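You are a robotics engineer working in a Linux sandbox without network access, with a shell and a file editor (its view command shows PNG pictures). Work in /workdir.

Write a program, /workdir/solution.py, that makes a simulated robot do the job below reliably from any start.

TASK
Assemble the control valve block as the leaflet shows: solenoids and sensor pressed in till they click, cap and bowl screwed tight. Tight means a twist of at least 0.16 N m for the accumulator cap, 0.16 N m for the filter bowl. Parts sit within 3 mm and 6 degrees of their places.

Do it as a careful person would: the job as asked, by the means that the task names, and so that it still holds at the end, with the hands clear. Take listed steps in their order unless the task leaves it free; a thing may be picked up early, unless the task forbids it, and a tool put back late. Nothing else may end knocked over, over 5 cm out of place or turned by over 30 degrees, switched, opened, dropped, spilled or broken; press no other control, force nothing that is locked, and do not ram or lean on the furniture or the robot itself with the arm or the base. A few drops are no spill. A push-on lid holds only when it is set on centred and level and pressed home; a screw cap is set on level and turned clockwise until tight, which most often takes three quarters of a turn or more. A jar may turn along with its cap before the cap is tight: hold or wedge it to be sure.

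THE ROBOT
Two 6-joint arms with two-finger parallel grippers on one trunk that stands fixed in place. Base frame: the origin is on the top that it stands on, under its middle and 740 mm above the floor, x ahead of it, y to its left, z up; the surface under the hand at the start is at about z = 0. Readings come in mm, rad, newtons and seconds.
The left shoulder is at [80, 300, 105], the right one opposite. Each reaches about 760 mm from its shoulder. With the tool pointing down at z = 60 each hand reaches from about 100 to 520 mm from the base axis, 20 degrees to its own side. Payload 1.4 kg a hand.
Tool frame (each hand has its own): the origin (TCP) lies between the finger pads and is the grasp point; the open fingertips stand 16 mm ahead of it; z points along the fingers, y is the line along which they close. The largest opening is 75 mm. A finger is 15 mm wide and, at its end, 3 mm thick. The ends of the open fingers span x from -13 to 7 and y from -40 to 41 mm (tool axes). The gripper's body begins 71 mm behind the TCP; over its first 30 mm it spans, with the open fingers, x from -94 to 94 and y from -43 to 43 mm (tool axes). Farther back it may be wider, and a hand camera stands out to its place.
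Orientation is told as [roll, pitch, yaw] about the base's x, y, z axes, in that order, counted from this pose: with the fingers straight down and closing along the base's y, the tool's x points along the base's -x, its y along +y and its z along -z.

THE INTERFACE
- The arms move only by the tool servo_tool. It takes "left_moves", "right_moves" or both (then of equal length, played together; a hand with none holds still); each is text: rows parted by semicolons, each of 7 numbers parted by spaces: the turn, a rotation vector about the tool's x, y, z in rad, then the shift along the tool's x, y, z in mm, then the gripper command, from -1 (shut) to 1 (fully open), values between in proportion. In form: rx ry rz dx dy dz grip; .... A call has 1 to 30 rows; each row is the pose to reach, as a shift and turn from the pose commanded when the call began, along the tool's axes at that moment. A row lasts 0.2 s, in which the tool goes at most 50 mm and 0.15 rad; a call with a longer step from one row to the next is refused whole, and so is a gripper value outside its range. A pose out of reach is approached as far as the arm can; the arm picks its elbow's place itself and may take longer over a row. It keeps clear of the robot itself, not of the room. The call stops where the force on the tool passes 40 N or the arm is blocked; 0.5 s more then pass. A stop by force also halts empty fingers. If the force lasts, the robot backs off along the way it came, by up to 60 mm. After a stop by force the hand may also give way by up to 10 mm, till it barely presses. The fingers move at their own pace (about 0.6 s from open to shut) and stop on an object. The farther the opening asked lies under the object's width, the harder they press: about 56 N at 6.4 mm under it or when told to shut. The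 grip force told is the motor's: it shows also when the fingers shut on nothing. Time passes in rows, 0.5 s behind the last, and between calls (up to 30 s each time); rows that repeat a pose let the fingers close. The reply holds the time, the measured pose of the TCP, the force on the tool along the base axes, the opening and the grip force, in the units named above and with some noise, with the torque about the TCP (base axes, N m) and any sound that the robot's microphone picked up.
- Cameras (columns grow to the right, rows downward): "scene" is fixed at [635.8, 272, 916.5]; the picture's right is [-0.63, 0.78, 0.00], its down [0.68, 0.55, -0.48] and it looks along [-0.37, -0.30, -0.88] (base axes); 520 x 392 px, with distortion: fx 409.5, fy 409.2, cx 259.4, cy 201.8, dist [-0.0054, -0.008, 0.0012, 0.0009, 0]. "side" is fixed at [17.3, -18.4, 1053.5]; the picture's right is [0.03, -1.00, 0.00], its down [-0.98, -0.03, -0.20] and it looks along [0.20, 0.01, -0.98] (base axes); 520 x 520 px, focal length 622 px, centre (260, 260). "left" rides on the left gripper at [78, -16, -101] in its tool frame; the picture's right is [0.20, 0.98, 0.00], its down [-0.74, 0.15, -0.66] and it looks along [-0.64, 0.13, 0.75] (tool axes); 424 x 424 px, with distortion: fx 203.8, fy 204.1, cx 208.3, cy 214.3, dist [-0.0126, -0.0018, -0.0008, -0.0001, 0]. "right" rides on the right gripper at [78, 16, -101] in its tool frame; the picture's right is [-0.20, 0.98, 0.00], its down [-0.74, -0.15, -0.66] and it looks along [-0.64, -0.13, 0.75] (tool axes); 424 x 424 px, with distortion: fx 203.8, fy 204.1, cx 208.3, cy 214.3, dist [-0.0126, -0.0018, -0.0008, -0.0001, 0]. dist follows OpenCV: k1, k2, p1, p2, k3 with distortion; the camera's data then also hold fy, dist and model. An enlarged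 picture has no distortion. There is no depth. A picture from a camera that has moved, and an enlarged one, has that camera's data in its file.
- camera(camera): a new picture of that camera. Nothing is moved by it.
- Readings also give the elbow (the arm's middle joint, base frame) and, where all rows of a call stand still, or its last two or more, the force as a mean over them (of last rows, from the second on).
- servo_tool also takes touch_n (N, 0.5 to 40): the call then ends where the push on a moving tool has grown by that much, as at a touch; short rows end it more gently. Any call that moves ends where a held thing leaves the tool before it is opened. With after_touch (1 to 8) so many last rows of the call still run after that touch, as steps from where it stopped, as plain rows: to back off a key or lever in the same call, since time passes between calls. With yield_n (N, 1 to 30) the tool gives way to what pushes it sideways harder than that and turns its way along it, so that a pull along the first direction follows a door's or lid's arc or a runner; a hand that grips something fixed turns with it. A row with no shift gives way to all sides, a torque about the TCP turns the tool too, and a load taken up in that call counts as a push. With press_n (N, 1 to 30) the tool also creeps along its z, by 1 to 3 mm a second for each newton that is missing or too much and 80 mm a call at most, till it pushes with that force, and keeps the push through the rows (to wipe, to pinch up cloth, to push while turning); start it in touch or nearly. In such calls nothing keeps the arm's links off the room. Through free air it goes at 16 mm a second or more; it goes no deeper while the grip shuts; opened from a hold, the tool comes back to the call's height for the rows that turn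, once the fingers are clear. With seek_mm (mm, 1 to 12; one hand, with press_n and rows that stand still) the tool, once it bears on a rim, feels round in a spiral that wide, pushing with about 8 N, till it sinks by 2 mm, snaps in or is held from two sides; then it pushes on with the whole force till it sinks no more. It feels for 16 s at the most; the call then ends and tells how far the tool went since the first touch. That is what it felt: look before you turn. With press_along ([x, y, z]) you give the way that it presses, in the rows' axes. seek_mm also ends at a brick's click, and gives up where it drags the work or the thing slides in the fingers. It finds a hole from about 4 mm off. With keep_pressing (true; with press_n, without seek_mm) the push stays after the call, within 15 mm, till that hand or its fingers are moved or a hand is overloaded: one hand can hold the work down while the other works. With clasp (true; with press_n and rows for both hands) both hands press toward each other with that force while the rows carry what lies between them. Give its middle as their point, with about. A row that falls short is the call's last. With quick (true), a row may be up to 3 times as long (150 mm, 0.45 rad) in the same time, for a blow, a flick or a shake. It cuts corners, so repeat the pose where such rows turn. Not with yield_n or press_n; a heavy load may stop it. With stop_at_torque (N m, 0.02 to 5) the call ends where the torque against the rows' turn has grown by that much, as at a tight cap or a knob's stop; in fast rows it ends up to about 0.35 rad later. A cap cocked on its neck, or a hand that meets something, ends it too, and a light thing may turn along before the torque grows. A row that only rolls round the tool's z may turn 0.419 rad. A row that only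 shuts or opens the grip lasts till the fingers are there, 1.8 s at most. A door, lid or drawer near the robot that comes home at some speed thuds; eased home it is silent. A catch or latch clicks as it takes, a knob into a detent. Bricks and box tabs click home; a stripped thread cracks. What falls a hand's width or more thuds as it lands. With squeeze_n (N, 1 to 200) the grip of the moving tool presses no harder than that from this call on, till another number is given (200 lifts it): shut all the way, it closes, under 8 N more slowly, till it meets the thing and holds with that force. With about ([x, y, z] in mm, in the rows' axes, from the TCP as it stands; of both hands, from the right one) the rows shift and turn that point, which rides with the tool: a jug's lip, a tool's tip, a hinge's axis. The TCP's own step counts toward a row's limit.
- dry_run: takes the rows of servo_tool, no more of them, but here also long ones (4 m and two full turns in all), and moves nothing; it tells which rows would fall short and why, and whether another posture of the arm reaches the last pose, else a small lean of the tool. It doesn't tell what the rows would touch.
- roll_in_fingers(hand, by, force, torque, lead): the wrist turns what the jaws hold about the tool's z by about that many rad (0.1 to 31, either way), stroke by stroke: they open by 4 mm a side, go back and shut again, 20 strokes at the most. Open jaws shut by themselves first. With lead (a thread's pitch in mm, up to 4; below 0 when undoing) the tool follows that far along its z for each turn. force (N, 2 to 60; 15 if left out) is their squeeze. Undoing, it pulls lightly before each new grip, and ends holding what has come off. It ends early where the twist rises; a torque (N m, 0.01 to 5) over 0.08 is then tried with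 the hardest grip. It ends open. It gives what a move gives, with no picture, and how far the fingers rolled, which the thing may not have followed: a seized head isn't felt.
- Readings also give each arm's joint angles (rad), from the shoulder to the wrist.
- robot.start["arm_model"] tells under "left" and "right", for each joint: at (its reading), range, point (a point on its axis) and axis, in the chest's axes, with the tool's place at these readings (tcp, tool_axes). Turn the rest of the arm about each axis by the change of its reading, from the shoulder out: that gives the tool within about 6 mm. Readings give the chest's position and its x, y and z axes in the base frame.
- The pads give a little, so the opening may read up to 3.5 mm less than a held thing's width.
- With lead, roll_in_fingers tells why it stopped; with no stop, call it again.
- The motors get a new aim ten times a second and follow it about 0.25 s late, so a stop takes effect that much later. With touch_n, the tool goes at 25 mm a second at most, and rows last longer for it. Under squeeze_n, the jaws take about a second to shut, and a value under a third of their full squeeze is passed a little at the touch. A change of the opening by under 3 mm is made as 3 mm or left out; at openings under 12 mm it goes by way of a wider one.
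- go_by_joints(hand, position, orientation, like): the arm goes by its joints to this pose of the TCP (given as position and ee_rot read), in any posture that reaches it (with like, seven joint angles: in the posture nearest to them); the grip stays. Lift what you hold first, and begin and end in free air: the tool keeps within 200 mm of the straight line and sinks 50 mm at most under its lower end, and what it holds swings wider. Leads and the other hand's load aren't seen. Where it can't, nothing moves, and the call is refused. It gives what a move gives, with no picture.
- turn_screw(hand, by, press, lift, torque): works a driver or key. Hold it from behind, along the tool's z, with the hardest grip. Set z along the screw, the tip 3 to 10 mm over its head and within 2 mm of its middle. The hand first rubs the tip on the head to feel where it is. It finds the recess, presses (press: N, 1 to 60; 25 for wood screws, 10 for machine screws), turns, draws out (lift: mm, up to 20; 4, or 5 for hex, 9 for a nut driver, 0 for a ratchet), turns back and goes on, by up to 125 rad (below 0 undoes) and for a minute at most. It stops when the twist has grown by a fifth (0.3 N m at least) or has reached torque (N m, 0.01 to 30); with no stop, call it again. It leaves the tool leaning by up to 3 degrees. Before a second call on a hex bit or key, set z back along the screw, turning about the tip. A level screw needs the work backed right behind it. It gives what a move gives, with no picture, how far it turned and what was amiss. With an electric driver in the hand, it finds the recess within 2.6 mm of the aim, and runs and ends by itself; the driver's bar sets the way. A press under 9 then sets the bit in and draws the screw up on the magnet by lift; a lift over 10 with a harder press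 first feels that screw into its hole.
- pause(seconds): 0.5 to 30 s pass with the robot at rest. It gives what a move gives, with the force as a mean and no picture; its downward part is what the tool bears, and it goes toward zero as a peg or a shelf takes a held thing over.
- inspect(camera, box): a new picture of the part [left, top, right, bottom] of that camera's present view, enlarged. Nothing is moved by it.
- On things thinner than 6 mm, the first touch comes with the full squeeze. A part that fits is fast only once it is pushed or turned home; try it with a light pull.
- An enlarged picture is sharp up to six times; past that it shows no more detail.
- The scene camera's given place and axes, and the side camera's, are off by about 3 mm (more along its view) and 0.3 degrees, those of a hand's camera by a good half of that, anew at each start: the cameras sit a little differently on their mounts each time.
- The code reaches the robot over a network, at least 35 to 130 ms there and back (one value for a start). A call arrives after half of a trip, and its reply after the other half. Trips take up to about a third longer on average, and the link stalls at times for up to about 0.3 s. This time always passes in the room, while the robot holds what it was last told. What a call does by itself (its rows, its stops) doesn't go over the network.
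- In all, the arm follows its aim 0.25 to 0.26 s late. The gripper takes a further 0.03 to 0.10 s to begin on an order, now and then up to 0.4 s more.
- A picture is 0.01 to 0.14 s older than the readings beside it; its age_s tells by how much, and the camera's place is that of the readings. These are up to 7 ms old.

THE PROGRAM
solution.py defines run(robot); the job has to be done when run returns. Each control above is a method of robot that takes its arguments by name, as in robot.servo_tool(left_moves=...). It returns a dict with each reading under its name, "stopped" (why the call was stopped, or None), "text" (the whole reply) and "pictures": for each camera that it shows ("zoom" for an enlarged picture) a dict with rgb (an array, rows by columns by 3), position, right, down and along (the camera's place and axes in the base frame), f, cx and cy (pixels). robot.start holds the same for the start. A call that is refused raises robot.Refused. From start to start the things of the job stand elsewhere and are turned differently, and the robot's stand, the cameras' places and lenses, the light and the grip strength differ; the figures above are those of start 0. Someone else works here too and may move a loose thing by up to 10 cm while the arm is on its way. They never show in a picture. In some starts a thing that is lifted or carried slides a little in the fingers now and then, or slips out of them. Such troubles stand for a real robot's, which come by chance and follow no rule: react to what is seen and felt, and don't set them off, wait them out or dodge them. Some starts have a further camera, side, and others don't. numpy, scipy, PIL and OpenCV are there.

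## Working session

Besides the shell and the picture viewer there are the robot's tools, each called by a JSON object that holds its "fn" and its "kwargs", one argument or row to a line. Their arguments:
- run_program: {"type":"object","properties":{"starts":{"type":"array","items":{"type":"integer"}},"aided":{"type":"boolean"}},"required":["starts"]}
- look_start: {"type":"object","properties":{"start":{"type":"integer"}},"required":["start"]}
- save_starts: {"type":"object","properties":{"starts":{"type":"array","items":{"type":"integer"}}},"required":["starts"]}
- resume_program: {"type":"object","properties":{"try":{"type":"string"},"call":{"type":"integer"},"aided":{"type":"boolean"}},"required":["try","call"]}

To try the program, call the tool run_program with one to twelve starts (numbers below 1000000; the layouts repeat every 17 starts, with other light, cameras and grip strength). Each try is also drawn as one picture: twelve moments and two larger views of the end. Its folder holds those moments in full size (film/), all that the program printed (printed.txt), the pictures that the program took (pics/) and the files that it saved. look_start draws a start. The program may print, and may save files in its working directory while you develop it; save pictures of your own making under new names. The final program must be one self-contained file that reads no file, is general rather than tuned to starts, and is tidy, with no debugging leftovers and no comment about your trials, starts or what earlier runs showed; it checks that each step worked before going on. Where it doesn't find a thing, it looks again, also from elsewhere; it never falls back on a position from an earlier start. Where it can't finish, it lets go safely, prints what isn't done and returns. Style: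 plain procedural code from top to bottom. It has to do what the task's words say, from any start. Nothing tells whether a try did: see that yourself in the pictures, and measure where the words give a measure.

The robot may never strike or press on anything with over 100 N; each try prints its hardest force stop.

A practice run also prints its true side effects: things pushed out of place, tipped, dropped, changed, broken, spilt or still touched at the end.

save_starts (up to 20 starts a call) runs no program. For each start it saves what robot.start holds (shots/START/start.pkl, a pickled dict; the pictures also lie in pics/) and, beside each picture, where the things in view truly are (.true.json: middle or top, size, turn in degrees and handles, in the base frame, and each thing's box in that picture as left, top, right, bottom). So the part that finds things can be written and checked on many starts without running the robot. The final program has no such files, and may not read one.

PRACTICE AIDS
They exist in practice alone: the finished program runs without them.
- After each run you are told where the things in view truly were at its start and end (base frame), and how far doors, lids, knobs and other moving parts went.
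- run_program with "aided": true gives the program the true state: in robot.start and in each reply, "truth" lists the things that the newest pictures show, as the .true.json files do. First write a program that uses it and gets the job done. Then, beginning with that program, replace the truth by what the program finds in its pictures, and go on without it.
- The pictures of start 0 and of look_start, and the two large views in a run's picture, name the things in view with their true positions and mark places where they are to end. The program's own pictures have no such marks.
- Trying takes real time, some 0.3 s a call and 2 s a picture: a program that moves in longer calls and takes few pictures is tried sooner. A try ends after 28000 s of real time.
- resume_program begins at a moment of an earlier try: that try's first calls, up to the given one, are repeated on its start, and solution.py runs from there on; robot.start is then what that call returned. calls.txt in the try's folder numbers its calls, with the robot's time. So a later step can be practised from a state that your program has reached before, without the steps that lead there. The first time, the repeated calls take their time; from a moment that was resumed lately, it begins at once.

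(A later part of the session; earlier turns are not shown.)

```bash
cd /workdir; cat src/f_work.py; cat dev/shim.py dev/mk.sh dev/res.py dev/e10.py dev/rv.py
```

```text
# ---------------------------------------------------------------- taking a part

def check_hold(hand, view):
    """Measure how the part lies in the fingers; it may have slid or swung."""
    arm, here = S.arms[hand], hand_pose(hand)
    outline, T = part_outline(arm.held.kind), here @ arm.hold
    spread = spread_of(1.5, 0.02)
    starts = [raised(T, -slid) for slid in (0, 3, 6, 9, -3)]
    fit = best_fit(view, view.free, outline, starts, spread)
    if fit.share < 0.6:
        starts = [turned_about(nudged(each, np.r_[aside * here[:3, 0], 0, 0, 0]), carry(here, TIP / 2), angle * here[:3, 1])
                  for each in starts for aside in (0, 3, -3) for angle in (0, 0.1, -0.1, 0.2, -0.2, 0.3, -0.3)]
        fit = best_fit(view, view.free, outline, starts, spread)
    d = difference(fit.pose, T)
    note('hold', 'change', d[:3] @ here[:3, :3], d[3:] @ here[:3, :3] * 57, 'share %.2f' % fit.share, fit.matched, 'w', arm.width)
    if fit.share > 0.45:
        arm.hold = inverse(here) @ fit.pose


def take(hand, part, pick):
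    """Take a part at this pose, corrected by what the camera shows on the way down, and lift it."""
    arm, kind, planned = S.arms[hand], part.kind, part.pose
    above = part_hull(kind, planned)[:, 2].max() - carry(pick, TIP)[2]

    def in_view(T):
        return share_in_view(hand, hand_pose(hand), part_hull(kind, T), part) > 0.7

    def grasp():
        T = turned_about(pick, planned[:3, 3], swing(planned[:3, 2], part.pose[:3, 2]))
        return pose(T[:3, 3] + part.pose[:3, 3] - planned[:3, 3], T[:3, :3])

    height = max(above + 25, 70 - carry(pick, TIP)[2])
    go_to(hand, within_reach(hand, raised(pick, height)), WIDTH[kind] + OPENING)
    if in_view(part.pose):
        place_at(part, examine(hand, part, 6)[1])
    if part.pose is None:
        raise Trouble('the %s is not where it was' % kind)
    if reach_margin(hand, grasp()) < -0.03 or hand_gap(hand, grasp(), arm.width, posts(skip=part)) < -1:
        raise Trouble('the %s needs another grasp' % kind)
    settle(hand, raised(grasp(), above + 8), 1.5)
    move(hand, raised(grasp(), 3))
    T = examine(hand, part, 3)[1] if in_view(part.pose) else None
    part.pose = part.pose if T is None else T
    settle(hand, raised(grasp(), 1), 0.8)
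    set_grip(hand, 0)
    note('width', arm.width)
    if not -4.5 < arm.width - WIDTH[kind] < 1.5:
        set_grip(hand, WIDTH[kind] + OPENING)
        raise Trouble('the fingers missed the %s' % kind)
    arm.held, arm.hold, part.pose = part, inverse(hand_pose(hand)) @ part.pose, None
    rise(hand, 40)
    if in_view(hand_pose(hand) @ arm.hold):
        check_hold(hand, close_up(hand, kind, hand_pose(hand) @ arm.hold))


def lower(hand, start, depth):
    """Lower the tool from a pose by so much, or till it is held up. Gives how far it has come."""
    aim, aside = max(0.0, start[2, 3] - hand_pose(hand)[2, 3]), np.zeros(3)
    while True:
        way = hand_pose(hand)[:3, 3] - start[:3, 3]
        note('   lower', way, 'lag %.1f' % (aim + way[2]), S.arms[hand].force)
        if -way[2] > depth - 1 or aim + way[2] > 6:
            return -way[2]
        aim += np.clip(depth + way[2], 2, 4)
        aside = np.clip(aside - 0.3 * way * [1, 1, 0], -1.5, 1.5)
        move(hand, pose(start[:3, 3] + aside - aim * UP, start[:3, :3]), 3)


def let_go(hand, T, opening=8.0):
    """Ease off, open the fingers and draw them up off the part, which is then at T."""
    arm = S.arms[hand]
    move(hand, hand_pose(hand))
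    part, arm.held = arm.held, None
    place_at(part, T)
    set_grip(hand, WIDTH[part.kind] + opening)
    rise(hand, part_hull(part.kind, T)[:, 2].max() + 18 - carry(hand_pose(hand), TIP)[2])


def set_down(hand, quarters=0, *first):
    """Set the held part on the table, so many quarter turns from upright if that can be done."""
    arm, part = S.arms[hand], S.arms[hand].held

    def choose(first):
        arm.held = None
        found = next((each for turns in (quarters, 0, 1, 2) for each in landings(hand, part, arm.hold, turns, first)), None)
        arm.held = part
        if found is None:
            raise Trouble('there is no place for the %s' % part.kind)
        return found

    way, landing = choose(first)
    travel(hand, raised(landing, 30))
    check_hold(hand, close_up(hand, part.kind, hand_pose(hand) @ arm.hold))
    same, landing = choose([way])
    if same[0] is not way[0]:
        travel(hand, raised(landing, 30))
    settle(hand, raised(landing, 12), 1.5)
    lower(hand, raised(landing, 12), 22)
    note('set down', (hand_pose(hand) @ arm.hold)[:3, 3], (hand_pose(hand) @ arm.hold)[:3, 2])
    let_go(hand, at_rest(part.kind, hand_pose(hand) @ arm.hold), OPENING)


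# ---------------------------------------------------------------- putting it in

def seat_of(kind, place):
    """A part's place on the block, with heights over the block's face.

    Those of its foot: at the first rim, safely inside, when let go, and home. sunk is how much of it is hidden then.
    """
    first, inside, free, home, sunk = {
        'piston': (10, 5, -5, -12, 23), 'cap': (22, 9, 2, 0, 0), 'cartridge': (10, 5, 1, 0, 11),
        'bowl': (45, 9, 2, 0, 0), 'sensor': (0, -3, -7, -12, 12), 'solenoid': (16, -1.5, -4, -6, 6),
    }.get(kind, (0, -22, -33, -40, 38))
    return SimpleNamespace(kind=kind, place=np.array([*place, 0.0]), first=first, inside=inside, free=free, home=home,
                           sunk=sunk, part=None, clicked=False)


def seated(seat, level):
    return block_pose() @ pose(seat.place + level * UP)


def posts_round(seat):
    """What stands in the way round a seat."""
    cylinders = posts(skip=seat.part)
    return cylinders[np.linalg.norm(cylinders[:, :2] - seated(seat, 0)[:2, 3], axis=1) > 3]


def pose_for(hand, block, foot):
    """The tool pose, yawed as it is now, at which the held part stands upright with its foot at a point of the block."""
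    here = hand_pose(hand)
    T = here @ S.arms[hand].hold
    here = turned_about(here, T[:3, 3], swing(T[:3, 2], block[:3, 2]))
    return pose(here[:3, 3] + carry(block, foot) - T[:3, 3], here[:3, :3])


def regard(hand, seat):
    """Look at the held part and its seat together. Gives the block's pose as seen from here."""
    arm = S.arms[hand]
    kind, T = arm.held.kind, hand_pose(hand) @ arm.hold
    whole = snap(hand)
    mouth = carry(block_pose(), seat.place + seat.first * UP)
    close = snap(hand, (carry(T, 0.8 * HEIGHT[kind] * UP) + mouth) / 2, HEIGHT[kind] + 45)
    block = sight_block(whole, [close], [SimpleNamespace(kind=kind, pose=T)])
    check_hold(hand, close)
    note('regard', None if block is None else difference(block, block_pose()) * [1, 1, 1, 57, 57, 57])
    return block_pose() if block is None else block


def feel_round(hand):
    """Circle the tool a little while what it holds bears on a rim."""
    aim, angles = S.arms[hand].aim, np.arange(1, 27) * np.pi / 4
    spiral = [pose(aim[:3, 3] + min(1.5 + a / 6, 4) * about_z(a)[:, 0], aim[:3, :3]) for a in angles]
    send(hand, spiral + [aim, aim], pushing=True)


def insert(hand, seat):
    """Bring the held part into its seat. Gives the height of its foot."""
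    arm = S.arms[hand]
    part, arm.held = arm.held, None
    lean = np.arctan2(-arm.hold[0, 2], -arm.hold[2, 2])
    T = best_place(hand, part, seat, carry(inverse(arm.hold), TIP)[2], lean)[1]
    arm.held = part
    if T is None:
        raise Trouble('the %s cannot be put in as it is held' % part.kind)
    travel(hand, raised(T, seat.first - seat.home + 20))
    block, top = regard(hand, seat), seat.first + 4
    for aside in [np.zeros(3)] * 2 + list(circle((0, 0, 0), 1.5, 4)[0]):
        settle(hand, pose_for(hand, block, seat.place + (top + 1) * UP), 1.0)
        block = regard(hand, seat)
        start = pose_for(hand, block, seat.place + aside + top * UP)
        settle(hand, start)
        level = top - lower(hand, start, top - seat.free)
        if level >= seat.inside:
            note('level %.1f' % level, 'FEEL')
            feel_round(hand)
            level = top - lower(hand, start, top - seat.free)
        note('level %.1f' % level, 'STALL' if level >= seat.inside else '')
        if level < seat.inside:
            return level
        move(hand, start)
    raise Trouble('the %s does not go in' % part.kind)


def seated_level(hand, seat):
    """How high the foot of a part stands in its seat; None if it is not seen upright there."""
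    whole, close = snap(hand), close_up(hand, seat.kind, seated(seat, seat.home + 4))
    block = sight_block(whole, [close])
    block = block_pose() if block is None else block
    starts = [block @ pose(seat.place + z * UP) for z in np.arange(seat.home, max(seat.inside, seat.home + 11), 2.5)]
    fit = best_fit(close, clear_mask(close, seat.part), part_outline(seat.kind, seat.sunk), starts,
                   spread_of([1, 1, 2], [0.02, 0.02, 1e-4]))
    T = inverse(block) @ fit.pose
    note('seat', seat.kind, T[:3, 3] - seat.place - seat.home * UP, T[:2, 2] * 57, 'share %.2f' % fit.share, fit.matched)
    if fit.share < 0.45 or tilt_of(T) > 0.08 or np.hypot(*(T[:3, 3] - seat.place)[:2]) > 2.5:
        return None
    seat.part.pose, seat.part.fitted = seated(seat, T[2, 3]), True
    return T[2, 3]


def checked_level(hand, seat):
    level = seated_level(hand, seat)
    if level is None:
        raise Trouble('the %s does not sit in its place' % seat.kind)
    return level


def look_again(seat):
    """After a trouble: the level of the part if it is in its seat after all, or else None."""
    part, points = seat.part, part_hull(seat.kind, seated(seat, seat.home))
    if np.linalg.norm((part.last - points.mean(0))[:2]) > 40:
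        return None
    hand, T = best_look(points[points[:, 2] > BLOCK_TOP + NECK_TOP], part)
    go_to(hand, T)
    level = seated_level(hand, seat)
    if level is None:
        part.pose, part.fitted, seat.clicked = None, False, False
    return level


def press_top(seat, level, force):
    """Press on a part in its seat with the shut fingers. Gives the hand."""
    tip = carry(seated(seat, level), HEIGHT[seat.kind] * UP)
    ways = [(*best_yaw(hand, tip, lean, 0, (-8, 20), posts_round(seat)), hand) for hand in HANDS for lean in (0.1, 0.3)]
    _, T, hand = max(ways, key=lambda way: way[0] - np.linalg.norm(tip - arm_base(way[2])) / 50)
    if T is None:
        raise Trouble('there is no room to press the %s' % seat.kind)
    go_to(hand, raised(T, 20))
    sight_block(snap(hand))
    T = pose(T[:3, 3] + carry(seated(seat, level), HEIGHT[seat.kind] * UP) - tip, T[:3, :3])
    settle(hand, raised(T, 6), 0.8)
    lower(hand, raised(T, 6), 6 + level - seat.home)
    seat.clicked |= push_down(hand, force)
    rise(hand, 35)
    return hand


# ---------------------------------------------------------------- screwing

PITCH = 1.5
TIGHT = 0.45        # N m; well over what is asked, since the joints' friction shows in the reading


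def plan_strokes(seat, tip):
    """The hand, its lean and the yaws from which and to which it can turn a part about the upright."""
    cylinders, best = posts_round(seat), (0, None)
    for lean in (0.0, 0.15, 0.3):
        for hand in sorted(HANDS, key=lambda h: np.linalg.norm(tip - arm_base(h))):
            first = None
            for yaw in np.arange(1.6, -1.61, -0.1):
                good = merit_of(hand, stance(hand, tip, yaw, lean), WIDTH[seat.kind] + 12, (0, 8), cylinders) > 6
                first = None if not good else yaw if first is None else first
                if good and first - yaw > best[0] + 0.3 * (best[1] is not None and best[1][:2] != (hand, lean)):
                    best = (first - yaw, (hand, lean, first, yaw))
    if best[0] < 0.6:
        raise Trouble('there is no room to turn the %s' % seat.kind)
    return best[1]


def stroke(hand, tip, lean, first, last):
    """Turn what the fingers hold clockwise, bearing lightly on it. Gives the twist at the end."""
    arm, yaw = S.arms[hand], first
    while yaw > last and arm.torque[2] < TIGHT:
        yaw -= 0.3 if arm.torque[2] < 0.11 else 0.04
        yaw = max(yaw, last)
        T = stance(hand, tip - (2.5 + PITCH * (first - yaw) / (2 * np.pi)) * UP, yaw, lean)
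        reply = follow(hand, [T], 10)
        note('   turn %.2f' % yaw, difference(T, hand_pose(hand))[[0, 1, 2, 5]] * [1, 1, 1, 1000], arm.torque[2], arm.force, arm.width)
        if reply['stopped']:
            raise Trouble('the turn was stopped')
    twist = arm.torque[2]
    move(hand, hand_pose(hand))
    return twist


def screw_tight(seat, level):
    """Screw a cap or bowl down, stroke by stroke, till it is both tight and home."""
    height, width = GRASPS[seat.kind][0] + 1, WIDTH[seat.kind]
    hand, lean, first, last = plan_strokes(seat, carry(seated(seat, 0), height * UP))
    note('screw', hand, lean, first, last)
    over = raised(stance(hand, carry(seated(seat, level), height * UP), first, lean), HEIGHT[seat.kind] - height)
    go_to(hand, within_reach(hand, raised(over, 18)), width + 12)
    settle(hand, within_reach(hand, raised(over, 6)), 1.5)
    for _ in range(int(36 / (first - last)) + 1):
        tip = carry(seated(seat, level), height * UP)
        follow(hand, arc(hand, hand_pose(hand), stance(hand, tip, first, lean)), 14)
        settle(hand, stance(hand, tip, first, lean), 1.0)
        set_grip(hand, 0)
        twist = stroke(hand, tip, lean, first, last) if abs(S.arms[hand].width - width) < 4 else 0.0
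        set_grip(hand, width + 12)
        level = checked_level(hand, seat)
        if twist >= TIGHT and level < seat.home + 3:
            rise(hand, HEIGHT[seat.kind] - height + 18)
            return
    raise Trouble('the %s does not get tight' % seat.kind)


# ---------------------------------------------------------------- the job

STEPS = [('piston', ACCUMULATOR), ('cap', ACCUMULATOR), ('cartridge', FILTER), ('bowl', FILTER),
         ('sensor', SENSOR_PORT), *BORES.items(), *[('solenoid', place) for place in BORES.values()]]
SCREWED, PRESSED = ('cap', 'bowl'), ('sensor', 'solenoid')
FIRM, LIGHT = 32.0, 10.0        # N


def fetch(seat):
    """Get a part for this seat into a hand that can put it in, by way of the table if need be. Gives the hand."""
    part = min([part for part in S.parts if part.kind == seat.kind and not part.fitted],
               key=lambda part: (part.pose is not None, np.linalg.norm(part.last - seated(seat, 0)[:3, 3])))
    seat.part = part
    for _ in range(4):
        locate(part)
        plan = plan_carry(part, seat) or plan_shift(part, seat, 0) or plan_shift(part, seat, 1)
        if plan is None:
            raise Trouble('the %s cannot be reached' % seat.kind)
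        hand, pick, *landing = plan
        note('=====', seat.kind, hand, joint_angles(hand, pick), landing)
        take(hand, part, pick)
        if not landing:
            return hand
        set_down(hand, *landing)
    raise Trouble('the %s does not stay upright' % seat.kind)


def fit_part(seat):
    """Do what is still missing at a seat, and check it."""
    level = None if seat.part is None else look_again(seat)
    if level is None:
        hand = fetch(seat)
        level = insert(hand, seat)
        seat.clicked = seat.kind in PRESSED and push_down(hand, FIRM)
        let_go(hand, seated(seat, level if seat.kind in SCREWED else seat.home))
        level = checked_level(hand, seat)
    if seat.kind in SCREWED:
        screw_tight(seat, level)
    elif level > seat.home + 2.5 or seat.kind in PRESSED and not seat.clicked:
        level = checked_level(press_top(seat, level, FIRM if seat.kind in PRESSED else LIGHT), seat)
        if level > seat.home + 2.5 or seat.kind in PRESSED and not seat.clicked:
            raise Trouble('the %s does not go home' % seat.kind)


def get_clear():
    """After a step has failed: ease off, draw the hand up, and set down what it holds."""
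    hand = S.working
    arm = S.arms[hand]
    send(hand, paced(arm.aim, [arm.read], 8))
    if arm.held is None and arm.grip < arm.width - 5:
        set_grip(hand, min(arm.width + 12, 75))
    lowest = carry(hand_pose(hand), TIP)[2] - (0 if arm.held is None else 45)
    rise(hand, np.clip(125 - lowest, 5, 90))
    if arm.held is not None:
        set_down(hand)


def attempt(action, *arguments, tries):
    """Try an action so many times, getting clear after each trouble. Gives whether it worked."""
    for _ in range(tries):
        checkpoint()
        try:
            action(*arguments)
            return True
        except (Trouble, S.robot.Refused) as trouble:
            print('Trouble:', trouble)
            note('TROUBLE', trouble)
            if action is not get_clear and not attempt(get_clear, tries=3):
                break
    return False


def run(robot):
    begin(robot)
    seats = [seat_of(kind, place) for kind, place in STEPS]
    if attempt(survey, tries=2):
        note('block', S.estimate[:3], len(S.holders))
        while seats and attempt(fit_part, seats[0], tries=6):
            seats.pop(0)
    attempt(park, S.working, tries=2)
    print('Not done: ' + ', '.join(seat.kind for seat in seats) if seats else 'All parts are fitted.')

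# ---------------- dev recorder (not part of the final program) ----------------
import pickle as _pk, time as _tm, traceback as _tb
_LOG = open('notes.txt', 'w')
np.set_printoptions(precision=2, suppress=True, linewidth=250)
def note(*a): print(S.robot.n, *a, file=_LOG, flush=True)
def checkpoint():
    d = {k: v for k, v in vars(S).items() if k != 'robot'}
    _pk.dump(d, open('state_%d.pkl' % S.robot.n, 'wb'))
class _Rec:
    def __init__(s, robot):
        s._r = robot; s.start = robot.start; s.Refused = robot.Refused; s.log = []; s.n = 0
        s._add('start', {}, robot.start, 0)
    def _add(s, name, kw, r, dt):
        d = {k: v for k, v in r.items() if k != 'pictures'}
        d['cams'] = {c: {k: v for k, v in p.items() if k != 'rgb'} for c, p in dict(r.get('pictures') or {}).items()} if name in ('start', 'camera', 'inspect') else {}
        s.log.append((s.n, name, kw, d, dt))
    def __getattr__(s, name):
        f = getattr(s._r, name)
        def g(**kw):
            t = _tm.time(); s.n += 1
            r = f(**kw)
            s._add(name, kw, r, _tm.time() - t)
            return r
        return g
_run = run
def run(robot):
    rec = _Rec(robot)
    try:
        _run(rec)
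    except Exception:
        print(_tb.format_exc())
    finally:
        _pk.dump(rec.log, open('log.pkl', 'wb'))
#!/bin/bash
cd /workdir; cat src/[a-y]_*.py "$@" dev/shim.py > solution.py; python3 -m py_compile solution.py
"""res.py run state_call : prints a header that restores S from that checkpoint"""
import sys,pickle,base64,zlib,numpy as np
d=pickle.load(open('/workdir/runs/%s/state_%s.pkl'%(sys.argv[1],sys.argv[2]),'rb'))
for a in d['arms'].values():
    for k in ('view','plain'):
        v=getattr(a,k,None)
        if v is not None: v.rgb=np.zeros((1,1,3),np.float32); v.maps=None
print('''
def restore(robot):
    import pickle, base64, zlib
    vars(S).clear(); vars(S).update(pickle.loads(zlib.decompress(base64.b64decode(%r))))
    S.robot = robot
    if 'left_position' in robot.start: take_readings(robot.start)
    for arm in S.arms.values():
        arm.aim = arm.read
        if arm.held is None: arm.grip = arm.width
'''%base64.b64encode(zlib.compress(pickle.dumps(d))).decode())

def run(robot):
    restore(robot)
    p = [p for p in S.parts if p.kind == 'sensor'][0]; p.pose = None; p.last = np.array([390., -40, 20])
    seats = [seat_of(*STEPS[i]) for i in (4, 5, 9)]
    while seats and attempt(fit_part, seats[0], tries=3):
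        seats.pop(0)
    print(len(seats))
"""replays a run's log: views at given calls with the state of the last checkpoint (estimate as stored there)"""
from replay import *
def state_at(run,call):
    ns_=sorted(int(f.split('_')[-1][:-4]) for f in glob.glob(run+'/state_*.pkl'))
    return pickle.load(open(run+'/state_%d.pkl'%max(n for n in ns_ if n<=call),'rb'))
def views_at(ns,run,calls,state=None):
    S=ns['S']; vars(S).update(state or state_at(run,max(calls))); out={}
    log=pickle.load(open(run+'/log.pkl','rb'))
    fs=sorted(glob.glob(run+'/pics/*.png'), key=lambda f:(int(os.path.basename(f).split('_')[0]),f))
    rest=[f for f in fs if not os.path.basename(f).startswith('000')]
    k=len(rest)-sum(name in('camera','inspect') for n,name,kw,r,dt in log)
    for n,name,kw,r,dt in log:
        if name in('camera','inspect'):
            if n in calls:
                p=dict(list(r['cams'].values())[0]); p['rgb']=np.array(Image.open(rest[k]).convert('RGB'))
                out[n]=ns['make_view'](kw['camera'],p)
            k+=1
        elif 'left_position' in r: ns['take_readings'](r)
    return out
def overlay(ns,v,kind,T,col=(255,0,255),im=None):
    pts=ns['carry'](T,ns['part_outline'](kind)(T,v.pose[:3,3])[0])
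    return draw(ns,v,pts,col,im)
```

```bash
cd /workdir; cat src/b_pics.py
```

```text
# ---------------------------------------------------------------- pictures

# A finger's corners in the tool frame; y counts outward from its pad.
FINGER = np.array([(7, 0, 17), (7, 3.5, 17), (-5, 0, 17), (-5, 3.5, 17), (7, 7.5, -6), (-25, 7.5, -6), (-25, 0, -6),
                   (8, 27, -52), (8, 2, -52), (-66, 2, -52), (-66, 27, -52), (8, 27, -68), (8, 2, -68)], float)
PALM = np.array([(x, y, z) for x in (-94, 8) for y in (-44, 44) for z in (-60, -140)], float)


def project(view, points):
    """Pixel positions of points in the base frame."""
    local = (points - view.pose[:3, 3]) @ view.pose[:3, :3]
    depth = np.maximum(local[..., 2], 1.0)
    x, y = local[..., 0] / depth, local[..., 1] / depth
    k1, k2, p1, p2 = view.dist[:4]
    r2 = np.minimum(x * x + y * y, 4.0)
    scale = 1 + k1 * r2 + k2 * r2 * r2
    return np.stack([(x * scale + 2 * p1 * x * y + p2 * (r2 + 2 * x * x)) * view.focal[0] + view.centre[0],
                     (y * scale + 2 * p2 * x * y + p1 * (r2 + 2 * y * y)) * view.focal[1] + view.centre[1]], -1)


def pixels_at(image, uv):
    """The nearest pixels; beyond the picture, its border."""
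    column = np.clip(np.rint(uv[..., 0]), 0, image.shape[1] - 1).astype(np.intp)
    row = np.clip(np.rint(uv[..., 1]), 0, image.shape[0] - 1).astype(np.intp)
    return image[row, column]


def cover(mask, view, points, margin):
    """Clear the mask where the hull of these points shows."""
    hull = cv2.convexHull(np.clip(np.rint(project(view, points)), -9000, 9000).astype(np.int32))
    cv2.fillConvexPoly(mask, hull, 0)
    cv2.polylines(mask, [hull], True, 0, max(1, int(2 * margin)))


def camera_pose(view, estimate):
    mount = estimate[ARM_TERMS[view.hand]][12:]
    return true_pose(view.hand, view.read, estimate) @ nudged(view.mount, mount)


def make_view(hand, picture):
    """A hand camera's picture with its calibrated pose and the mask of what the gripper leaves free."""
    arm = S.arms[hand]
    axes = Rotation.from_matrix(np.c_[picture['right'], picture['down'], picture['along']]).as_matrix()
    view = SimpleNamespace(
        hand=hand, read=arm.read, mount=inverse(arm.read) @ pose(picture['position'], axes),
        focal=np.array([picture['f'], picture.get('fy', picture['f'])]),
        centre=np.array([picture['cx'], picture['cy']]) - 0.5, dist=picture.get('dist', np.zeros(5)),
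        rgb=picture['rgb'].astype(np.float32), maps=None)
    view.free = np.zeros(view.rgb.shape[:2], np.uint8)
    view.free[3:-3, 3:-3] = 1
    view.pose = nudged(view.mount, S.estimate[ARM_TERMS[hand]][12:])
    margin = view.focal[0] / 100
    for side in (1, -1):
        finger = (FINGER + [0, arm.width / 2, 0]) * [1, side, 1]
        cover(view.free, view, finger[:7], margin)
        cover(view.free, view, finger[4:], margin)
    cover(view.free, view, np.r_[PALM, PALM * [1, 1.6, 1] - [0, 0, 8]], margin)
    view.pose = camera_pose(view, S.estimate)
    return view


def snap(hand, point=None, span=None):
    """A picture from a hand's camera: the whole one, or one enlarged to span so many mm about a point."""
    arm = S.arms[hand]
    if point is None:
        arm.view = make_view(hand, S.robot.camera(camera=hand)['pictures'][hand])
        return arm.view
    whole = SimpleNamespace(**vars(arm.view))
    whole.read = arm.read
    whole.pose = camera_pose(whole, S.estimate)
    size = whole.free.shape[0]
    half = np.clip(span / 2 * whole.focal[0] / ((point - whole.pose[:3, 3]) @ whole.pose[:3, 2]), 36, size / 2 - 1)
    middle = np.clip(project(whole, point), half, size - half)
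    box = [int(v) for v in (*(middle - half), *(middle + half))]
    return make_view(hand, S.robot.inspect(camera=hand, box=box)['pictures']['zoom'])


def find_edges(view, points, tangents, tints, reach):
    """For each outline point: its pixel, its normal, how far along that the picture's edge lies, and if it has one."""
    uv = project(view, points)
    along = unit(project(view, points + 0.1 * tangents) - uv)
    normal = np.c_[along[:, 1], -along[:, 0]]
    steps = np.arange(-np.ceil(reach) - 1.5, np.ceil(reach) + 1.6, 0.5)
    line = uv[:, None] + steps[:, None] * normal[:, None]
    colours = sum(cv2.remap(view.rgb, (line + k * along[:, None]).astype(np.float32), None, cv2.INTER_CUBIC)
                  for k in (-1, 0, 1)) / 3
    rise = (colours[:, 3:] - colours[:, :-3]) / (colours.mean((1, 2))[:, None, None] + 40)
    steps = (steps[3:] + steps[:-3]) / 2
    strength = np.where(tints.any(1)[:, None], np.einsum('nsc,nc->ns', rise, unit(tints)), np.linalg.norm(rise, axis=2))
    peak = (strength[:, 1:-1] >= strength[:, :-2]) & (strength[:, 1:-1] > strength[:, 2:]) & (strength[:, 1:-1] > 0.06)
    merit = peak * np.sqrt(np.abs(strength[:, 1:-1])) * np.exp(-(steps[1:-1] / reach) ** 2)
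    rows, best = np.arange(len(uv)), merit.argmax(1) + 1
    before, top, after = strength[rows, best - 1], strength[rows, best], strength[rows, best + 1]
    found = merit.max(1) > 0
    offset = steps[best] + 0.25 * (before - after) / np.minimum(before - 2 * top + after, -1e-6)
    return uv, normal, np.where(found, offset, 0.0), found


def fit_outline(views, outline, start, spread, reaches, prior=None):
    """Move a thing's pose until its outline lies on the pictures' edges.

    outline(T, eye) gives points, tangents and tints in the thing's own frame for a camera at eye. spread is the
    covariance of the pose about prior. Gives the pose, its information and the share of the outline that matched.
    """
    T, prior, stiffness = start, start if prior is None else prior, np.linalg.inv(spread)
    result = SimpleNamespace(pose=T, information=np.zeros((6, 6)), share=0.0, matched=0)
    for reach in reaches:
        slopes, offsets, shown = [], [], 0
        for view, mask in views:
            points, tangents, tints = outline(T, view.pose[:3, 3])
            points, tangents = carry(T, points), tangents @ T[:3, :3].T
            seen = pixels_at(mask, project(view, points)) > 0
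            if seen.any():
                points = points[seen]
                zoom = (view.focal[0] / 204) ** (1 if reach > 1.5 else 0.5)
                uv, normal, offset, found = find_edges(view, points, tangents[seen], tints[seen], reach * zoom)
                slope = np.stack([((project(view, points + 0.01 * e) - uv) * normal).sum(1) for e in np.eye(3)], 1)
                slopes.append(np.c_[slope, np.cross(points - T[:3, 3], slope)][found] * 100 / zoom)
                offsets.append(offset[found] / zoom)
                shown += seen.sum()
        if shown < 8:
            return result
        slope, offset = np.vstack(slopes), np.concatenate(offsets)
        step, miss, pull = np.zeros(6), offset, stiffness @ difference(prior, T)
        for scale in (0.6 * reach, 0.35 * reach, 0.2 * reach, 0.2 * reach):
            weight = 1 / (1 + (miss / scale) ** 2) ** 2 / (0.5 * reach) ** 2
            information = slope.T @ (slope * weight[:, None])
            step = np.linalg.solve(information + stiffness, slope.T @ (weight * offset) + pull)
            miss = offset - slope @ step
        T = nudged(T, step)
        matched = int((np.abs(miss) < 0.45 * reach).sum())
        result = SimpleNamespace(pose=T, information=information, share=matched / shown, matched=matched)
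    return result


def spread_of(shift, angle):
    return np.diag(np.r_[np.broadcast_to(shift, 3), np.broadcast_to(angle, 3)] ** 2)


@lru_cache(None)
def rims(kind):
    return np.vstack([circle((0, 0, z), r, 12)[0] for r, z, _ in PROFILES[kind] if r])


def part_hull(kind, T):
    return carry(T, rims(kind))


def clear_mask(view, skip=None, others=()):
    """What the gripper and the known parts leave free to be seen."""
    mask = view.free.copy()
    for part in [p for p in S.parts if p is not skip and p.pose is not None] + list(others):
        if (part.pose[:3, 3] - view.pose[:3, 3]) @ view.pose[:3, 2] > 40:
            cover(mask, view, part_hull(part.kind, part.pose), view.focal[0] / 100)
    return mask


# ---------------------------------------------------------------- the block

@lru_cache(None)
def block_edges():
    dark, plain = np.full(3, -1.0), np.zeros(3)
    x0, x1, y0, y1 = BLOCK_FACE
    edges = []
    for colour, (x, y) in BORES.items():
        tint = np.array(RING_TINT[colour])
        edges += [(*circle((x, y, 0), 17.4, 48), tint), (*circle((x, y, 0), 14.5, 48), -tint)]
    edges += [(*circle((*SENSOR_PORT, 0), 5.1, 16), plain),
              (*circle((*ACCUMULATOR, NECK_TOP), 13.0, 24), plain), (*circle((*FILTER, NECK_TOP), 15.1, 24), plain)]
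    edges += [(*segment((x, y0 + 8, 0), (x, y1 - 8, 0), 70), plain) for x in (x0, x1)]
    edges += [(*segment((x0 + 8, y, 0), (x1 - 8, y, 0), 36), plain) for y in (y0, y1)]
    return (np.vstack([e[0] for e in edges]), np.vstack([e[1] for e in edges]),
            np.vstack([np.tile(e[2], (len(e[0]), 1)) for e in edges]))


def search_rings(view, xs, ys, yaws):
    """The block pose among those given that best lays the four coloured rings on the picture, and its merit."""
    r, g, b = np.moveaxis(np.log(view.rgb + 25), 2, 0)
    hues = {'green': g - (r + b) / 2, 'red': r - (g + b) / 2, 'blue': b - (r + g) / 2, 'yellow': (r + g) / 2 - b}
    grid = np.stack(np.meshgrid(xs, ys, [BLOCK_TOP], indexing='ij'), -1).reshape(-1, 1, 3)
    merits = np.zeros((len(yaws), len(grid)))
    for colour, centre in BORES.items():
        hue = cv2.GaussianBlur(hues[colour], (0, 0), 0.7)
        ridge = np.minimum(cv2.morphologyEx(hue, cv2.MORPH_TOPHAT, np.ones((11, 11))), 0.35) / 0.35 * view.free
        ridge = cv2.GaussianBlur(cv2.dilate(ridge, np.ones((3, 3))), (0, 0), 1.0) * view.free
        ring = circle((*centre, 0), 16, 14)[0]
        for merit, yaw in zip(merits, yaws):
            merit += pixels_at(ridge, project(view, grid + ring @ about_z(yaw).T)).mean(1) ** 2 / 4
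    k, i = np.unravel_index(merits.argmax(), merits.shape)
    return pose(grid[i, 0], about_z(yaws[k])), merits[k, i]


def seen_block(view, estimate):
    """Where the block would show in a view, by another estimate than the one that the view's pose rests on."""
    return view.pose @ inverse(camera_pose(view, estimate)) @ block_pose(estimate)


def block_slopes(view, estimate):
    """How the seen block pose changes with each term of the estimate."""
    here, slopes = seen_block(view, estimate), np.zeros((6, len(estimate)))
    for i in [0, 1, 2, *range(len(estimate))[ARM_TERMS[view.hand]]]:
        slopes[:, i] = difference(seen_block(view, estimate + 1e-5 * np.eye(len(estimate))[i]), here) / 1e-5
    return slopes


def sight_block(view, closer=(), others=()):
    """Fit the block in a view and its enlargements and learn from it. Gives its pose as that view has it, or None."""
    views = [view, *closer]
    for each in views:
        each.pose = camera_pose(view, S.estimate)
    expected, slopes = block_pose(), block_slopes(view, S.estimate)
    joints = slopes[:, ARM_TERMS[view.hand]][:, :6] * JOINT_SCATTER
    scatter = joints @ joints.T + spread_of(0.1, 0.0007)
    spread = slopes @ S.covariance @ slopes.T + scatter
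    doubt, start = np.sqrt(np.trace(spread[:2, :2])), expected
    reaches = [3, 2, 1.5, 1.2, 1]
    if doubt > 3:
        near = np.arange(-1, 1.01, 1 / 14) * min(3.5 * doubt, 42)
        start, merit = search_rings(view, S.estimate[0] + near, S.estimate[1] + near,
                                    S.estimate[2] + np.arange(-0.18, 0.19, 0.03))
        if merit < 0.25:
            return None
        reaches = [6, 6, 4] + reaches
    fit = fit_outline([(each, clear_mask(each, others=others)) for each in views], lambda T, eye: block_edges(),
                      start, 2 * spread, reaches, expected)
    if fit.matched < (200 if doubt > 3 else 60) or fit.share < 0.5:
        return None
    noise = np.linalg.inv(fit.information + 1e-3 * np.linalg.inv(spread)) + scatter
    estimate = S.estimate
    for _ in range(3 if doubt > 3 else 1):
        slopes = block_slopes(view, estimate)
        gain = S.covariance @ slopes.T @ np.linalg.inv(slopes @ S.covariance @ slopes.T + noise)
        surprise = difference(fit.pose, seen_block(view, estimate)) + slopes @ (estimate - S.estimate)
        estimate = S.estimate + gain @ surprise
    S.estimate, S.covariance = estimate, S.covariance - gain @ slopes @ S.covariance
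    seen = inverse(view.pose) @ fit.pose
    for each in views:
        each.pose = camera_pose(view, S.estimate)
    return view.pose @ seen
```

```bash
cd /workdir; cat src/b_pics2.py
```

```text
# ---------------------------------------------------------------- the parts' looks

@lru_cache(None)
def part_shape(kind):
    """The radius at every quarter mm of height, and points and tangents on all the part's circular edges."""
    profile = PROFILES[kind]
    radii = np.zeros(int(4 * HEIGHT[kind]) + 2)
    for (r0, z0, _), (r1, z1, _) in zip(profile, profile[1:]):
        radii[int(4 * z0) + 1:int(4 * z1) + 1] = np.linspace(r0, r1, int(4 * z1) - int(4 * z0))
    circles = [circle((0, 0, z), r, int(12 + 3 * r)) for r, z, _ in profile if r]
    return radii, np.vstack([c[0] for c in circles]), np.vstack([c[1] for c in circles])


def in_sight(kind, points, eye):
    """Which of these points, in the part's own frame, the part itself does not hide from the eye."""
    radii = part_shape(kind)[0]
    way = points[:, None] + np.r_[0.6, 1.2, np.arange(2, 46, 1.5)][:, None] * unit(eye - points)[:, None]
    level = np.clip(np.ceil(4 * way[..., 2]), 0, len(radii) - 1).astype(np.intp)
    return (np.hypot(way[..., 0], way[..., 1]) >= radii[level] - 0.05).all(1)


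def part_edges(kind, eye):
    """Points and tangents on the edges that a part shows to an eye, all in its own frame."""
    pieces = [part_shape(kind)[1:]]
    away, heading = np.hypot(*eye[:2]), np.arctan2(eye[1], eye[0])
    for (r, z0, _), (r1, z1, _) in zip(PROFILES[kind], PROFILES[kind][1:]):
        if r == r1 and 0 < r < away:
            for a in heading + np.arccos(r / away) * np.array([1, -1]):
                x, y = r * np.cos(a), r * np.sin(a)
                pieces.append(segment((x, y, z0), (x, y, z1), int((z1 - z0) / 1.2) + 1))
    points, tangents = (np.vstack(v) for v in zip(*pieces))
    seen = in_sight(kind, points, eye)
    return points[seen], tangents[seen]


def part_outline(kind, lowest=0.0):
    """A part's outline from some height up, without what the block hides."""
    def outline(T, eye):
        points, tangents = part_edges(kind, carry(inverse(T), eye))
        seen = (points[:, 2] >= lowest) & ~behind_block(carry(T, points) + UP, eye)
        return points[seen], tangents[seen], np.zeros((seen.sum(), 3))
    return outline


@lru_cache(None)
def template(kind, elevation, upright):
    """Edge points with tangents, and face points with colours, of a part seen from +x, so many degrees up."""
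    sight = about_y(-np.radians(elevation))[:, 0]
    middle = HEIGHT[kind] / 2 * UP
    points, tangents = part_edges(kind, middle + 250 * sight)
    seams = [z for (_, _, below), (_, z, above) in zip(PROFILES[kind], PROFILES[kind][1:]) if below != above]
    clear = in_sight(kind, points, middle - 900 * sight) | np.isin(points[:, 2], seams + [0, HEIGHT[kind]])
    lowest = RACK_DEPTH if kind in BORES and upright else 0
    clear &= points[:, 2] >= lowest
    edges = np.flatnonzero(clear)[np.linspace(0, clear.sum() - 1, 60).astype(int)]
    spots, colours, areas = [], [], []
    for (r0, z0, colour), (r1, z1, _) in zip(PROFILES[kind], PROFILES[kind][1:]):
        for share in (0.25, 0.5, 0.75):
            r, z = r0 + share * (r1 - r0), z0 + share * (z1 - z0)
            ring = circle((0, 0, z), r, 19)[0]
            facing = (unit(ring * [1, 1, 0]) * (z1 - z0) + UP * (r0 - r1)) @ sight
            steep = facing > 0.3 * np.hypot(r1 - r0, z1 - z0)
            spots.append(ring)
            areas.append(r * facing * steep * (z >= lowest) * in_sight(kind, ring, middle + 250 * sight))
            colours += [colour + (' tipped' if not upright else '' if r0 == r1 else ' end')] * len(ring)
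    total = np.cumsum(np.concatenate(areas))
    faces = np.searchsorted(total, (np.arange(36) + 0.5) / 36 * total[-1])
    return points[edges], tangents[edges], np.vstack(spots)[faces], np.array(colours)[faces]


def feature_maps(view):
    """Lightness and two hues against the table's colour, and the direction of edges as doubled angles."""
    if view.maps is None:
        table = np.median(pixels_at(view.rgb, table_pixels(view)), 0)
        r, g, b = np.moveaxis(np.log((cv2.GaussianBlur(view.rgb, (0, 0), 0.7) + 12) / (table + 12)), 2, 0)
        tones = np.dstack([(r + g + b) / 3, r - g, b - (r + g) / 2])
        slopes = [cv2.Sobel(tones, -1, 1 - k, k) / 8 for k in (0, 1)]
        field = ((slopes[0] + 1j * slopes[1]) ** 2).sum(2)
        field /= np.abs(field) + 0.04 ** 2
        busy = cv2.dilate(cv2.blur(np.abs(field), (2, 2)) * view.free, np.ones((35, 35)))
        field = cv2.GaussianBlur(np.dstack([field.real, field.imag]), (0, 0), 0.8)
        bright = np.clip(0.6 * np.log(267 / (table + 12)).mean(), 0.05, 0.2)
        white = np.clip(tones[..., 0] / bright, 0, 1) * np.clip(4 * tones[..., 1] / bright, 0, 1) * (tones[..., 2] > -0.35)
        view.maps = SimpleNamespace(tones=tones, busy=busy, white=white, edges=field[..., 0] + 1j * field[..., 1])
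    return view.maps


def table_pixels(view):
    spots = np.mgrid[60:540:8, -700:700:8, 0:1].reshape(3, -1).T.astype(float)
    uv = project(view, spots)
    good = (pixels_at(view.free, uv) > 0) & ~behind_block(spots, view.pose[:3, 3])
    good &= np.linalg.norm(spots - view.pose[:3, 3], axis=1) < 450
    return uv[good]


def behind_block(points, eye):
    """Which points the block or its plate hides from the eye."""
    back = inverse(block_pose())
    start, way = carry(back, eye), carry(back, points) - carry(back, eye) + 1e-9
    hidden = False
    for (x0, x1, y0, y1), top in ((BLOCK_FACE, 0), (BLOCK_PLATE, PLATE_TOP - BLOCK_TOP)):
        a, b = (np.array([x0, y0, -99]) - start) / way, (np.array([x1, y1, top]) - start) / way
        enter, leave = np.minimum(a, b).max(-1), np.maximum(a, b).min(-1)
        hidden = hidden | (enter < leave) & (enter < 1) & (leave > 0)
    return hidden


def behind_parts(points, eye, skip):
    """Which points the known parts hide from the eye."""
    hidden, way = np.zeros(len(points), bool), eye - points
    run = np.hypot(way[:, 0], way[:, 1]) + 1e-6
    for x, y, radius, top in part_posts(skip):
        to = [x, y] - points[:, :2]
        along = (to * way[:, :2]).sum(1) / run
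        half = np.sqrt(np.maximum(radius ** 2 + along ** 2 - (to ** 2).sum(1), 0))
        hidden |= (half > 0) & (along > 0) & (points[:, 2] + way[:, 2] * (along - half) / run < top)
    return hidden


def part_posts(skip):
    """Upright cylinders, as x, y, radius and top, round the known parts."""
    found = []
    for part in S.parts:
        if part is not skip and part.pose is not None:
            radius, height, slope = RADIUS[part.kind], HEIGHT[part.kind], np.hypot(*part.pose[:2, 2])
            for z in (np.linspace(0, height, 5) if slope > 0.1 else [height]):
                x, y, top = carry(part.pose, z * UP)
                found.append((x, y, radius, top + slope * radius))
    return found


def uncovered(view, mask, points):
    """Which points of these laid templates show in a view."""
    eye, shown = view.pose[:3, 3], pixels_at(mask, project(view, points))
    near = behind_block(points[:, ::9] + UP, eye).any(1)
    shown[near] *= ~behind_block(points[near] + UP, eye)
    return shown


def lay_template(view, kind, middles, axis):
    """Groups of these guessed places, with the template's points and tangents laid there."""
    sight, feet = unit(view.pose[:3, 3] - middles), middles - axis * HEIGHT[kind] / 2
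    rise = sight @ axis
    out = unit(sight - rise[:, None] * axis)
    frames = np.stack([out, np.cross(axis, out), 0 * out + axis], 1).astype(np.float32)
    levels = np.clip(np.rint(np.degrees(np.arcsin(np.clip(rise, -1, 1))) / 6), -14, 14).astype(int) * 6
    for level in np.unique(levels):
        group = np.flatnonzero(levels == level)
        points, tangents, spots, colours = template(kind, level, bool(axis[2] > 0.7))
        at, frame = feet[group, None], frames[group]
        yield group, at + points @ frame, tangents @ frame, at + spots @ frame, colours


# Lightness, red against green and blue against yellow, as logarithms of the ratio to the table: means and spreads.
TONES = {
    'green': ((-1.1, -0.9, -0.1), (0.6, 0.35, 0.15)), 'red': ((-0.6, 1.15, -0.7), (0.6, 0.4, 0.3)),
    'blue': ((-0.9, -0.5, 0.95), (0.6, 0.25, 0.35)), 'yellow': ((-0.3, 0.3, -1.7), (0.5, 0.15, 0.55)),
    'dark': ((-1.35, 0.04, 0.0), (0.4, 0.08, 0.12)), 'dark end': ((-0.85, 0.07, 0.02), (0.5, 0.06, 0.08)),
    'slate': ((-1.05, -0.03, 0.09), (0.25, 0.05, 0.05)), 'slate end': ((-0.25, 0.04, 0.08), (0.45, 0.05, 0.05)),
    'steel': ((-0.55, -0.01, 0.01), (0.25, 0.05, 0.05)), 'steel end': ((0.15, 0.07, -0.02), (0.35, 0.06, 0.06)),
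    'white': ((0.05, 0.08, -0.07), (0.3, 0.05, 0.08)), 'white end': ((0.43, 0.08, -0.03), (0.25, 0.06, 0.07)),
    'brass': ((-0.6, 0.2, -0.55), (0.45, 0.08, 0.25)), 'orange': ((-1.0, 0.5, -1.05), (0.3, 0.1, 0.25)),
    'olive': ((-0.7, 0.16, -0.7), (0.25, 0.07, 0.18)),
}


def worth(view, points):
    """How much a view counts at these points: most from near by, and nothing where they are hidden."""
    eye = view.pose[:3, 3]
    shown = (pixels_at(view.free, project(view, points)) > 0) & ((points - eye) @ view.pose[:3, 2] > 50)
    return (shown & ~behind_block(points, eye)) * (200 / np.maximum(np.linalg.norm(points - eye, axis=-1), 200)) ** 3


def likeness(view, mask, kind, middles, axis):
    """How much each guessed place looks like the part in this view, and how much the view counts there."""
    maps, weight, score = feature_maps(view), worth(view, middles), np.zeros(len(middles))
    weight[weight < 0.06] = 0
    busy = np.flatnonzero((weight > 0) & (pixels_at(maps.busy, project(view, middles)) > 0.5))
    for group, points, tangents, spots, colours in lay_template(view, kind, middles[busy], axis):
        uv = project(view, points)
        along = unit(project(view, points + 0.2 * tangents) - uv) @ np.array([1, -1j])
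        free = uncovered(view, mask, points)
        edges = -((pixels_at(maps.edges, uv) * along ** 2).real * free).sum(1) / (free.sum(1) + 3)
        weight[busy[group]] *= free.mean(1) ** 3
        uv = project(view, spots)
        means, spreads = np.array([TONES.get(c, TONES[c.split()[0]]) for c in colours]).transpose(1, 0, 2)
        alike = np.exp(-(((pixels_at(maps.tones, uv) - means) / spreads) ** 2).sum(2) / 8)
        faces = (colours[:, None] == np.unique(colours)).astype(float)
        free = uncovered(view, mask, spots)
        counts = free @ faces
        shares = np.log(((alike * free) @ faces + 0.3) / (counts + 0.6))
        score[busy[group]] = np.maximum(edges, 0) * np.exp((shares * counts).sum(1) / (counts.sum(1) + 1e-9))
    return score, weight


def likeness_map(views, kind, middles, axis, skip=None):
    """The likeness over a grid of places, as a mean over the views, each allowed to be a cell off."""
    total, weights = np.zeros((2, *middles.shape[:2]))
    for view in views:
        found = likeness(view, clear_mask(view, skip), kind, middles.reshape(-1, 3), axis)
        score, weight = (v.reshape(total.shape) for v in found)
        total += weight * (score + cv2.dilate(score, np.ones((3, 3)))) / 2
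        weights += weight
    return total / (weights + 0.1)


def grid_of(xs, ys, z=0.0):
    return np.stack(np.meshgrid(xs, ys, [z], indexing='ij'), -1)[:, :, 0]


def spot_parts(views, wanted, xs, ys):
    """The best upright places on the table for the wanted kinds, as (kind, pose, likeness); each place serves once."""
    grid = grid_of(xs, ys)
    maps = {kind: likeness_map(views, kind, grid + HEIGHT[kind] / 2 * UP, UP) for kind in set(wanted)}
    wanted, found = list(wanted), []
    while wanted:
        kind = max(wanted, key=lambda k: maps[k].max())
        best = np.unravel_index(maps[kind].argmax(), grid.shape[:2])
        found.append((kind, pose(grid[best]), maps[kind][best]))
        wanted.remove(kind)
        for other, merit in maps.items():
            merit[np.linalg.norm(grid - grid[best], axis=2) < RADIUS[kind] + RADIUS[other] + 3] = 0
    return found


def surface_grid(xs, ys):
    """A grid laid over the table, the block's plate and its face."""
    grid = grid_of(xs, ys)
    x, y, _ = np.moveaxis(carry(inverse(block_pose()), grid), 2, 0)
    for (x0, x1, y0, y1), top in ((BLOCK_PLATE, PLATE_TOP), (BLOCK_FACE, BLOCK_TOP)):
        grid[(x0 < x) & (x < x1) & (y0 < y) & (y < y1), 2] = top
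    return grid


def likely_poses(views, kind, xs, ys, tried):
    """Poses that look like a part, standing, lying or upside down, the best first; none like those already tried."""
    grid = surface_grid(xs, ys)
    odds = np.where(grid[..., 2] < BLOCK_TOP, 1.0, 0.6)
    for x, y, radius, _ in part_posts(None):
        odds[np.linalg.norm(grid[..., :2] - [x, y], axis=2) < radius + 0.6 * RADIUS[kind]] = 0
    ways = [(UP, HEIGHT[kind] / 2, 1.0), (-UP, HEIGHT[kind] / 2, 0.8)]
    ways += [(axis, RADIUS[kind], 0.9) for axis in circle((0, 0, 0), 1, 32)[0]]
    merits = np.array([share * odds * likeness_map(views, kind, grid + height * UP, axis)
                       for axis, height, share in ways])
    while True:
        for T in tried:
            apart = np.linalg.norm(grid[..., :2] - middle_of(kind, T)[:2], axis=2)
            merits[[abs(T[:3, 2] @ axis) > 0.8 for axis, _, _ in ways]] *= apart > 15
        if merits.max() < 0.06:
            return
        way, row, column = np.unravel_index(merits.argmax(), merits.shape)
        axis, height, _ = ways[way]
        tried.append(pose(grid[row, column] + height * UP - axis * HEIGHT[kind] / 2, turn(swing(UP, axis))))
        note('   candidate', kind, 'merit %.2f' % merits.max(), middle_of(kind, tried[-1]), axis)
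        yield tried[-1]


def whiteness(views, points):
    """How white the views agree that these points are."""
    total, weights = np.zeros((2, *points.shape[:-1]))
    for view in views:
        weight = worth(view, points)
        total += weight * pixels_at(feature_maps(view).white, project(view, points))
        weights += weight
    return total / (weights + 0.02)


def find_leaflet(views):
    """The pose of the middle of the leaflet's lower edge; x points away from the robot."""
    width, depth, height = LEAFLET
    across, up = np.linspace(-0.45, 0.45, 9) * width, np.linspace(0.05, 0.6, 6)
    inside = [(6 * depth / height, y, 6) for y in across]
    inside += [(t * depth, side * (width / 2 - 6), t * height) for t in up for side in (1, -1)]
    outside = [(-8, y, 0) for y in across]
    outside += [(t * depth, side * (width / 2 + 8), t * height) for t in up for side in (1, -1)]
    signs = np.r_[np.ones(len(inside)), -np.ones(len(outside))]
    centre = np.array([S.estimate[0] + 200, S.estimate[1], 0.0])
    for steps, counts in (((10, 20, 0.07), (10, 14, 6)), ((3, 5, 0.02), (4, 5, 4))):
        x, y, yaw = np.meshgrid(*[c + s * np.arange(-n, n + 1) for c, s, n in zip(centre, steps, counts)])
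        places = np.c_[x.ravel(), y.ravel(), yaw.ravel()]
        points = np.array(inside + outside) @ Rotation.from_euler('z', -places[:, 2]).as_matrix()
        white = whiteness(views, (points + places[:, None] * [1, 1, 0]).astype(np.float32))
        centre = places[(white @ signs).argmax()]
    return pose((*centre[:2], 0), about_z(centre[2]))


def find_holders(views):
    """Points on the low white holders that are bolted to the table."""
    grid = np.mgrid[40:600:6, -480:480:6, 14:15].transpose(1, 2, 3, 0)[:, :, 0] + [0, S.estimate[1], 0]
    white = (whiteness(views, grid) > 0.7).astype(np.uint8)
    points = grid[cv2.morphologyEx(white, cv2.MORPH_OPEN, np.ones((2, 2))) > 0]
    apart = [np.linalg.norm(points[:, :2] - part.pose[:2, 3], axis=1) > RADIUS[part.kind] + 6
             for part in S.parts if part.kind not in BORES and part.pose is not None]
    return points[np.all([carry(inverse(S.leaflet), points)[:, 0] < -15] + apart, 0)]
```

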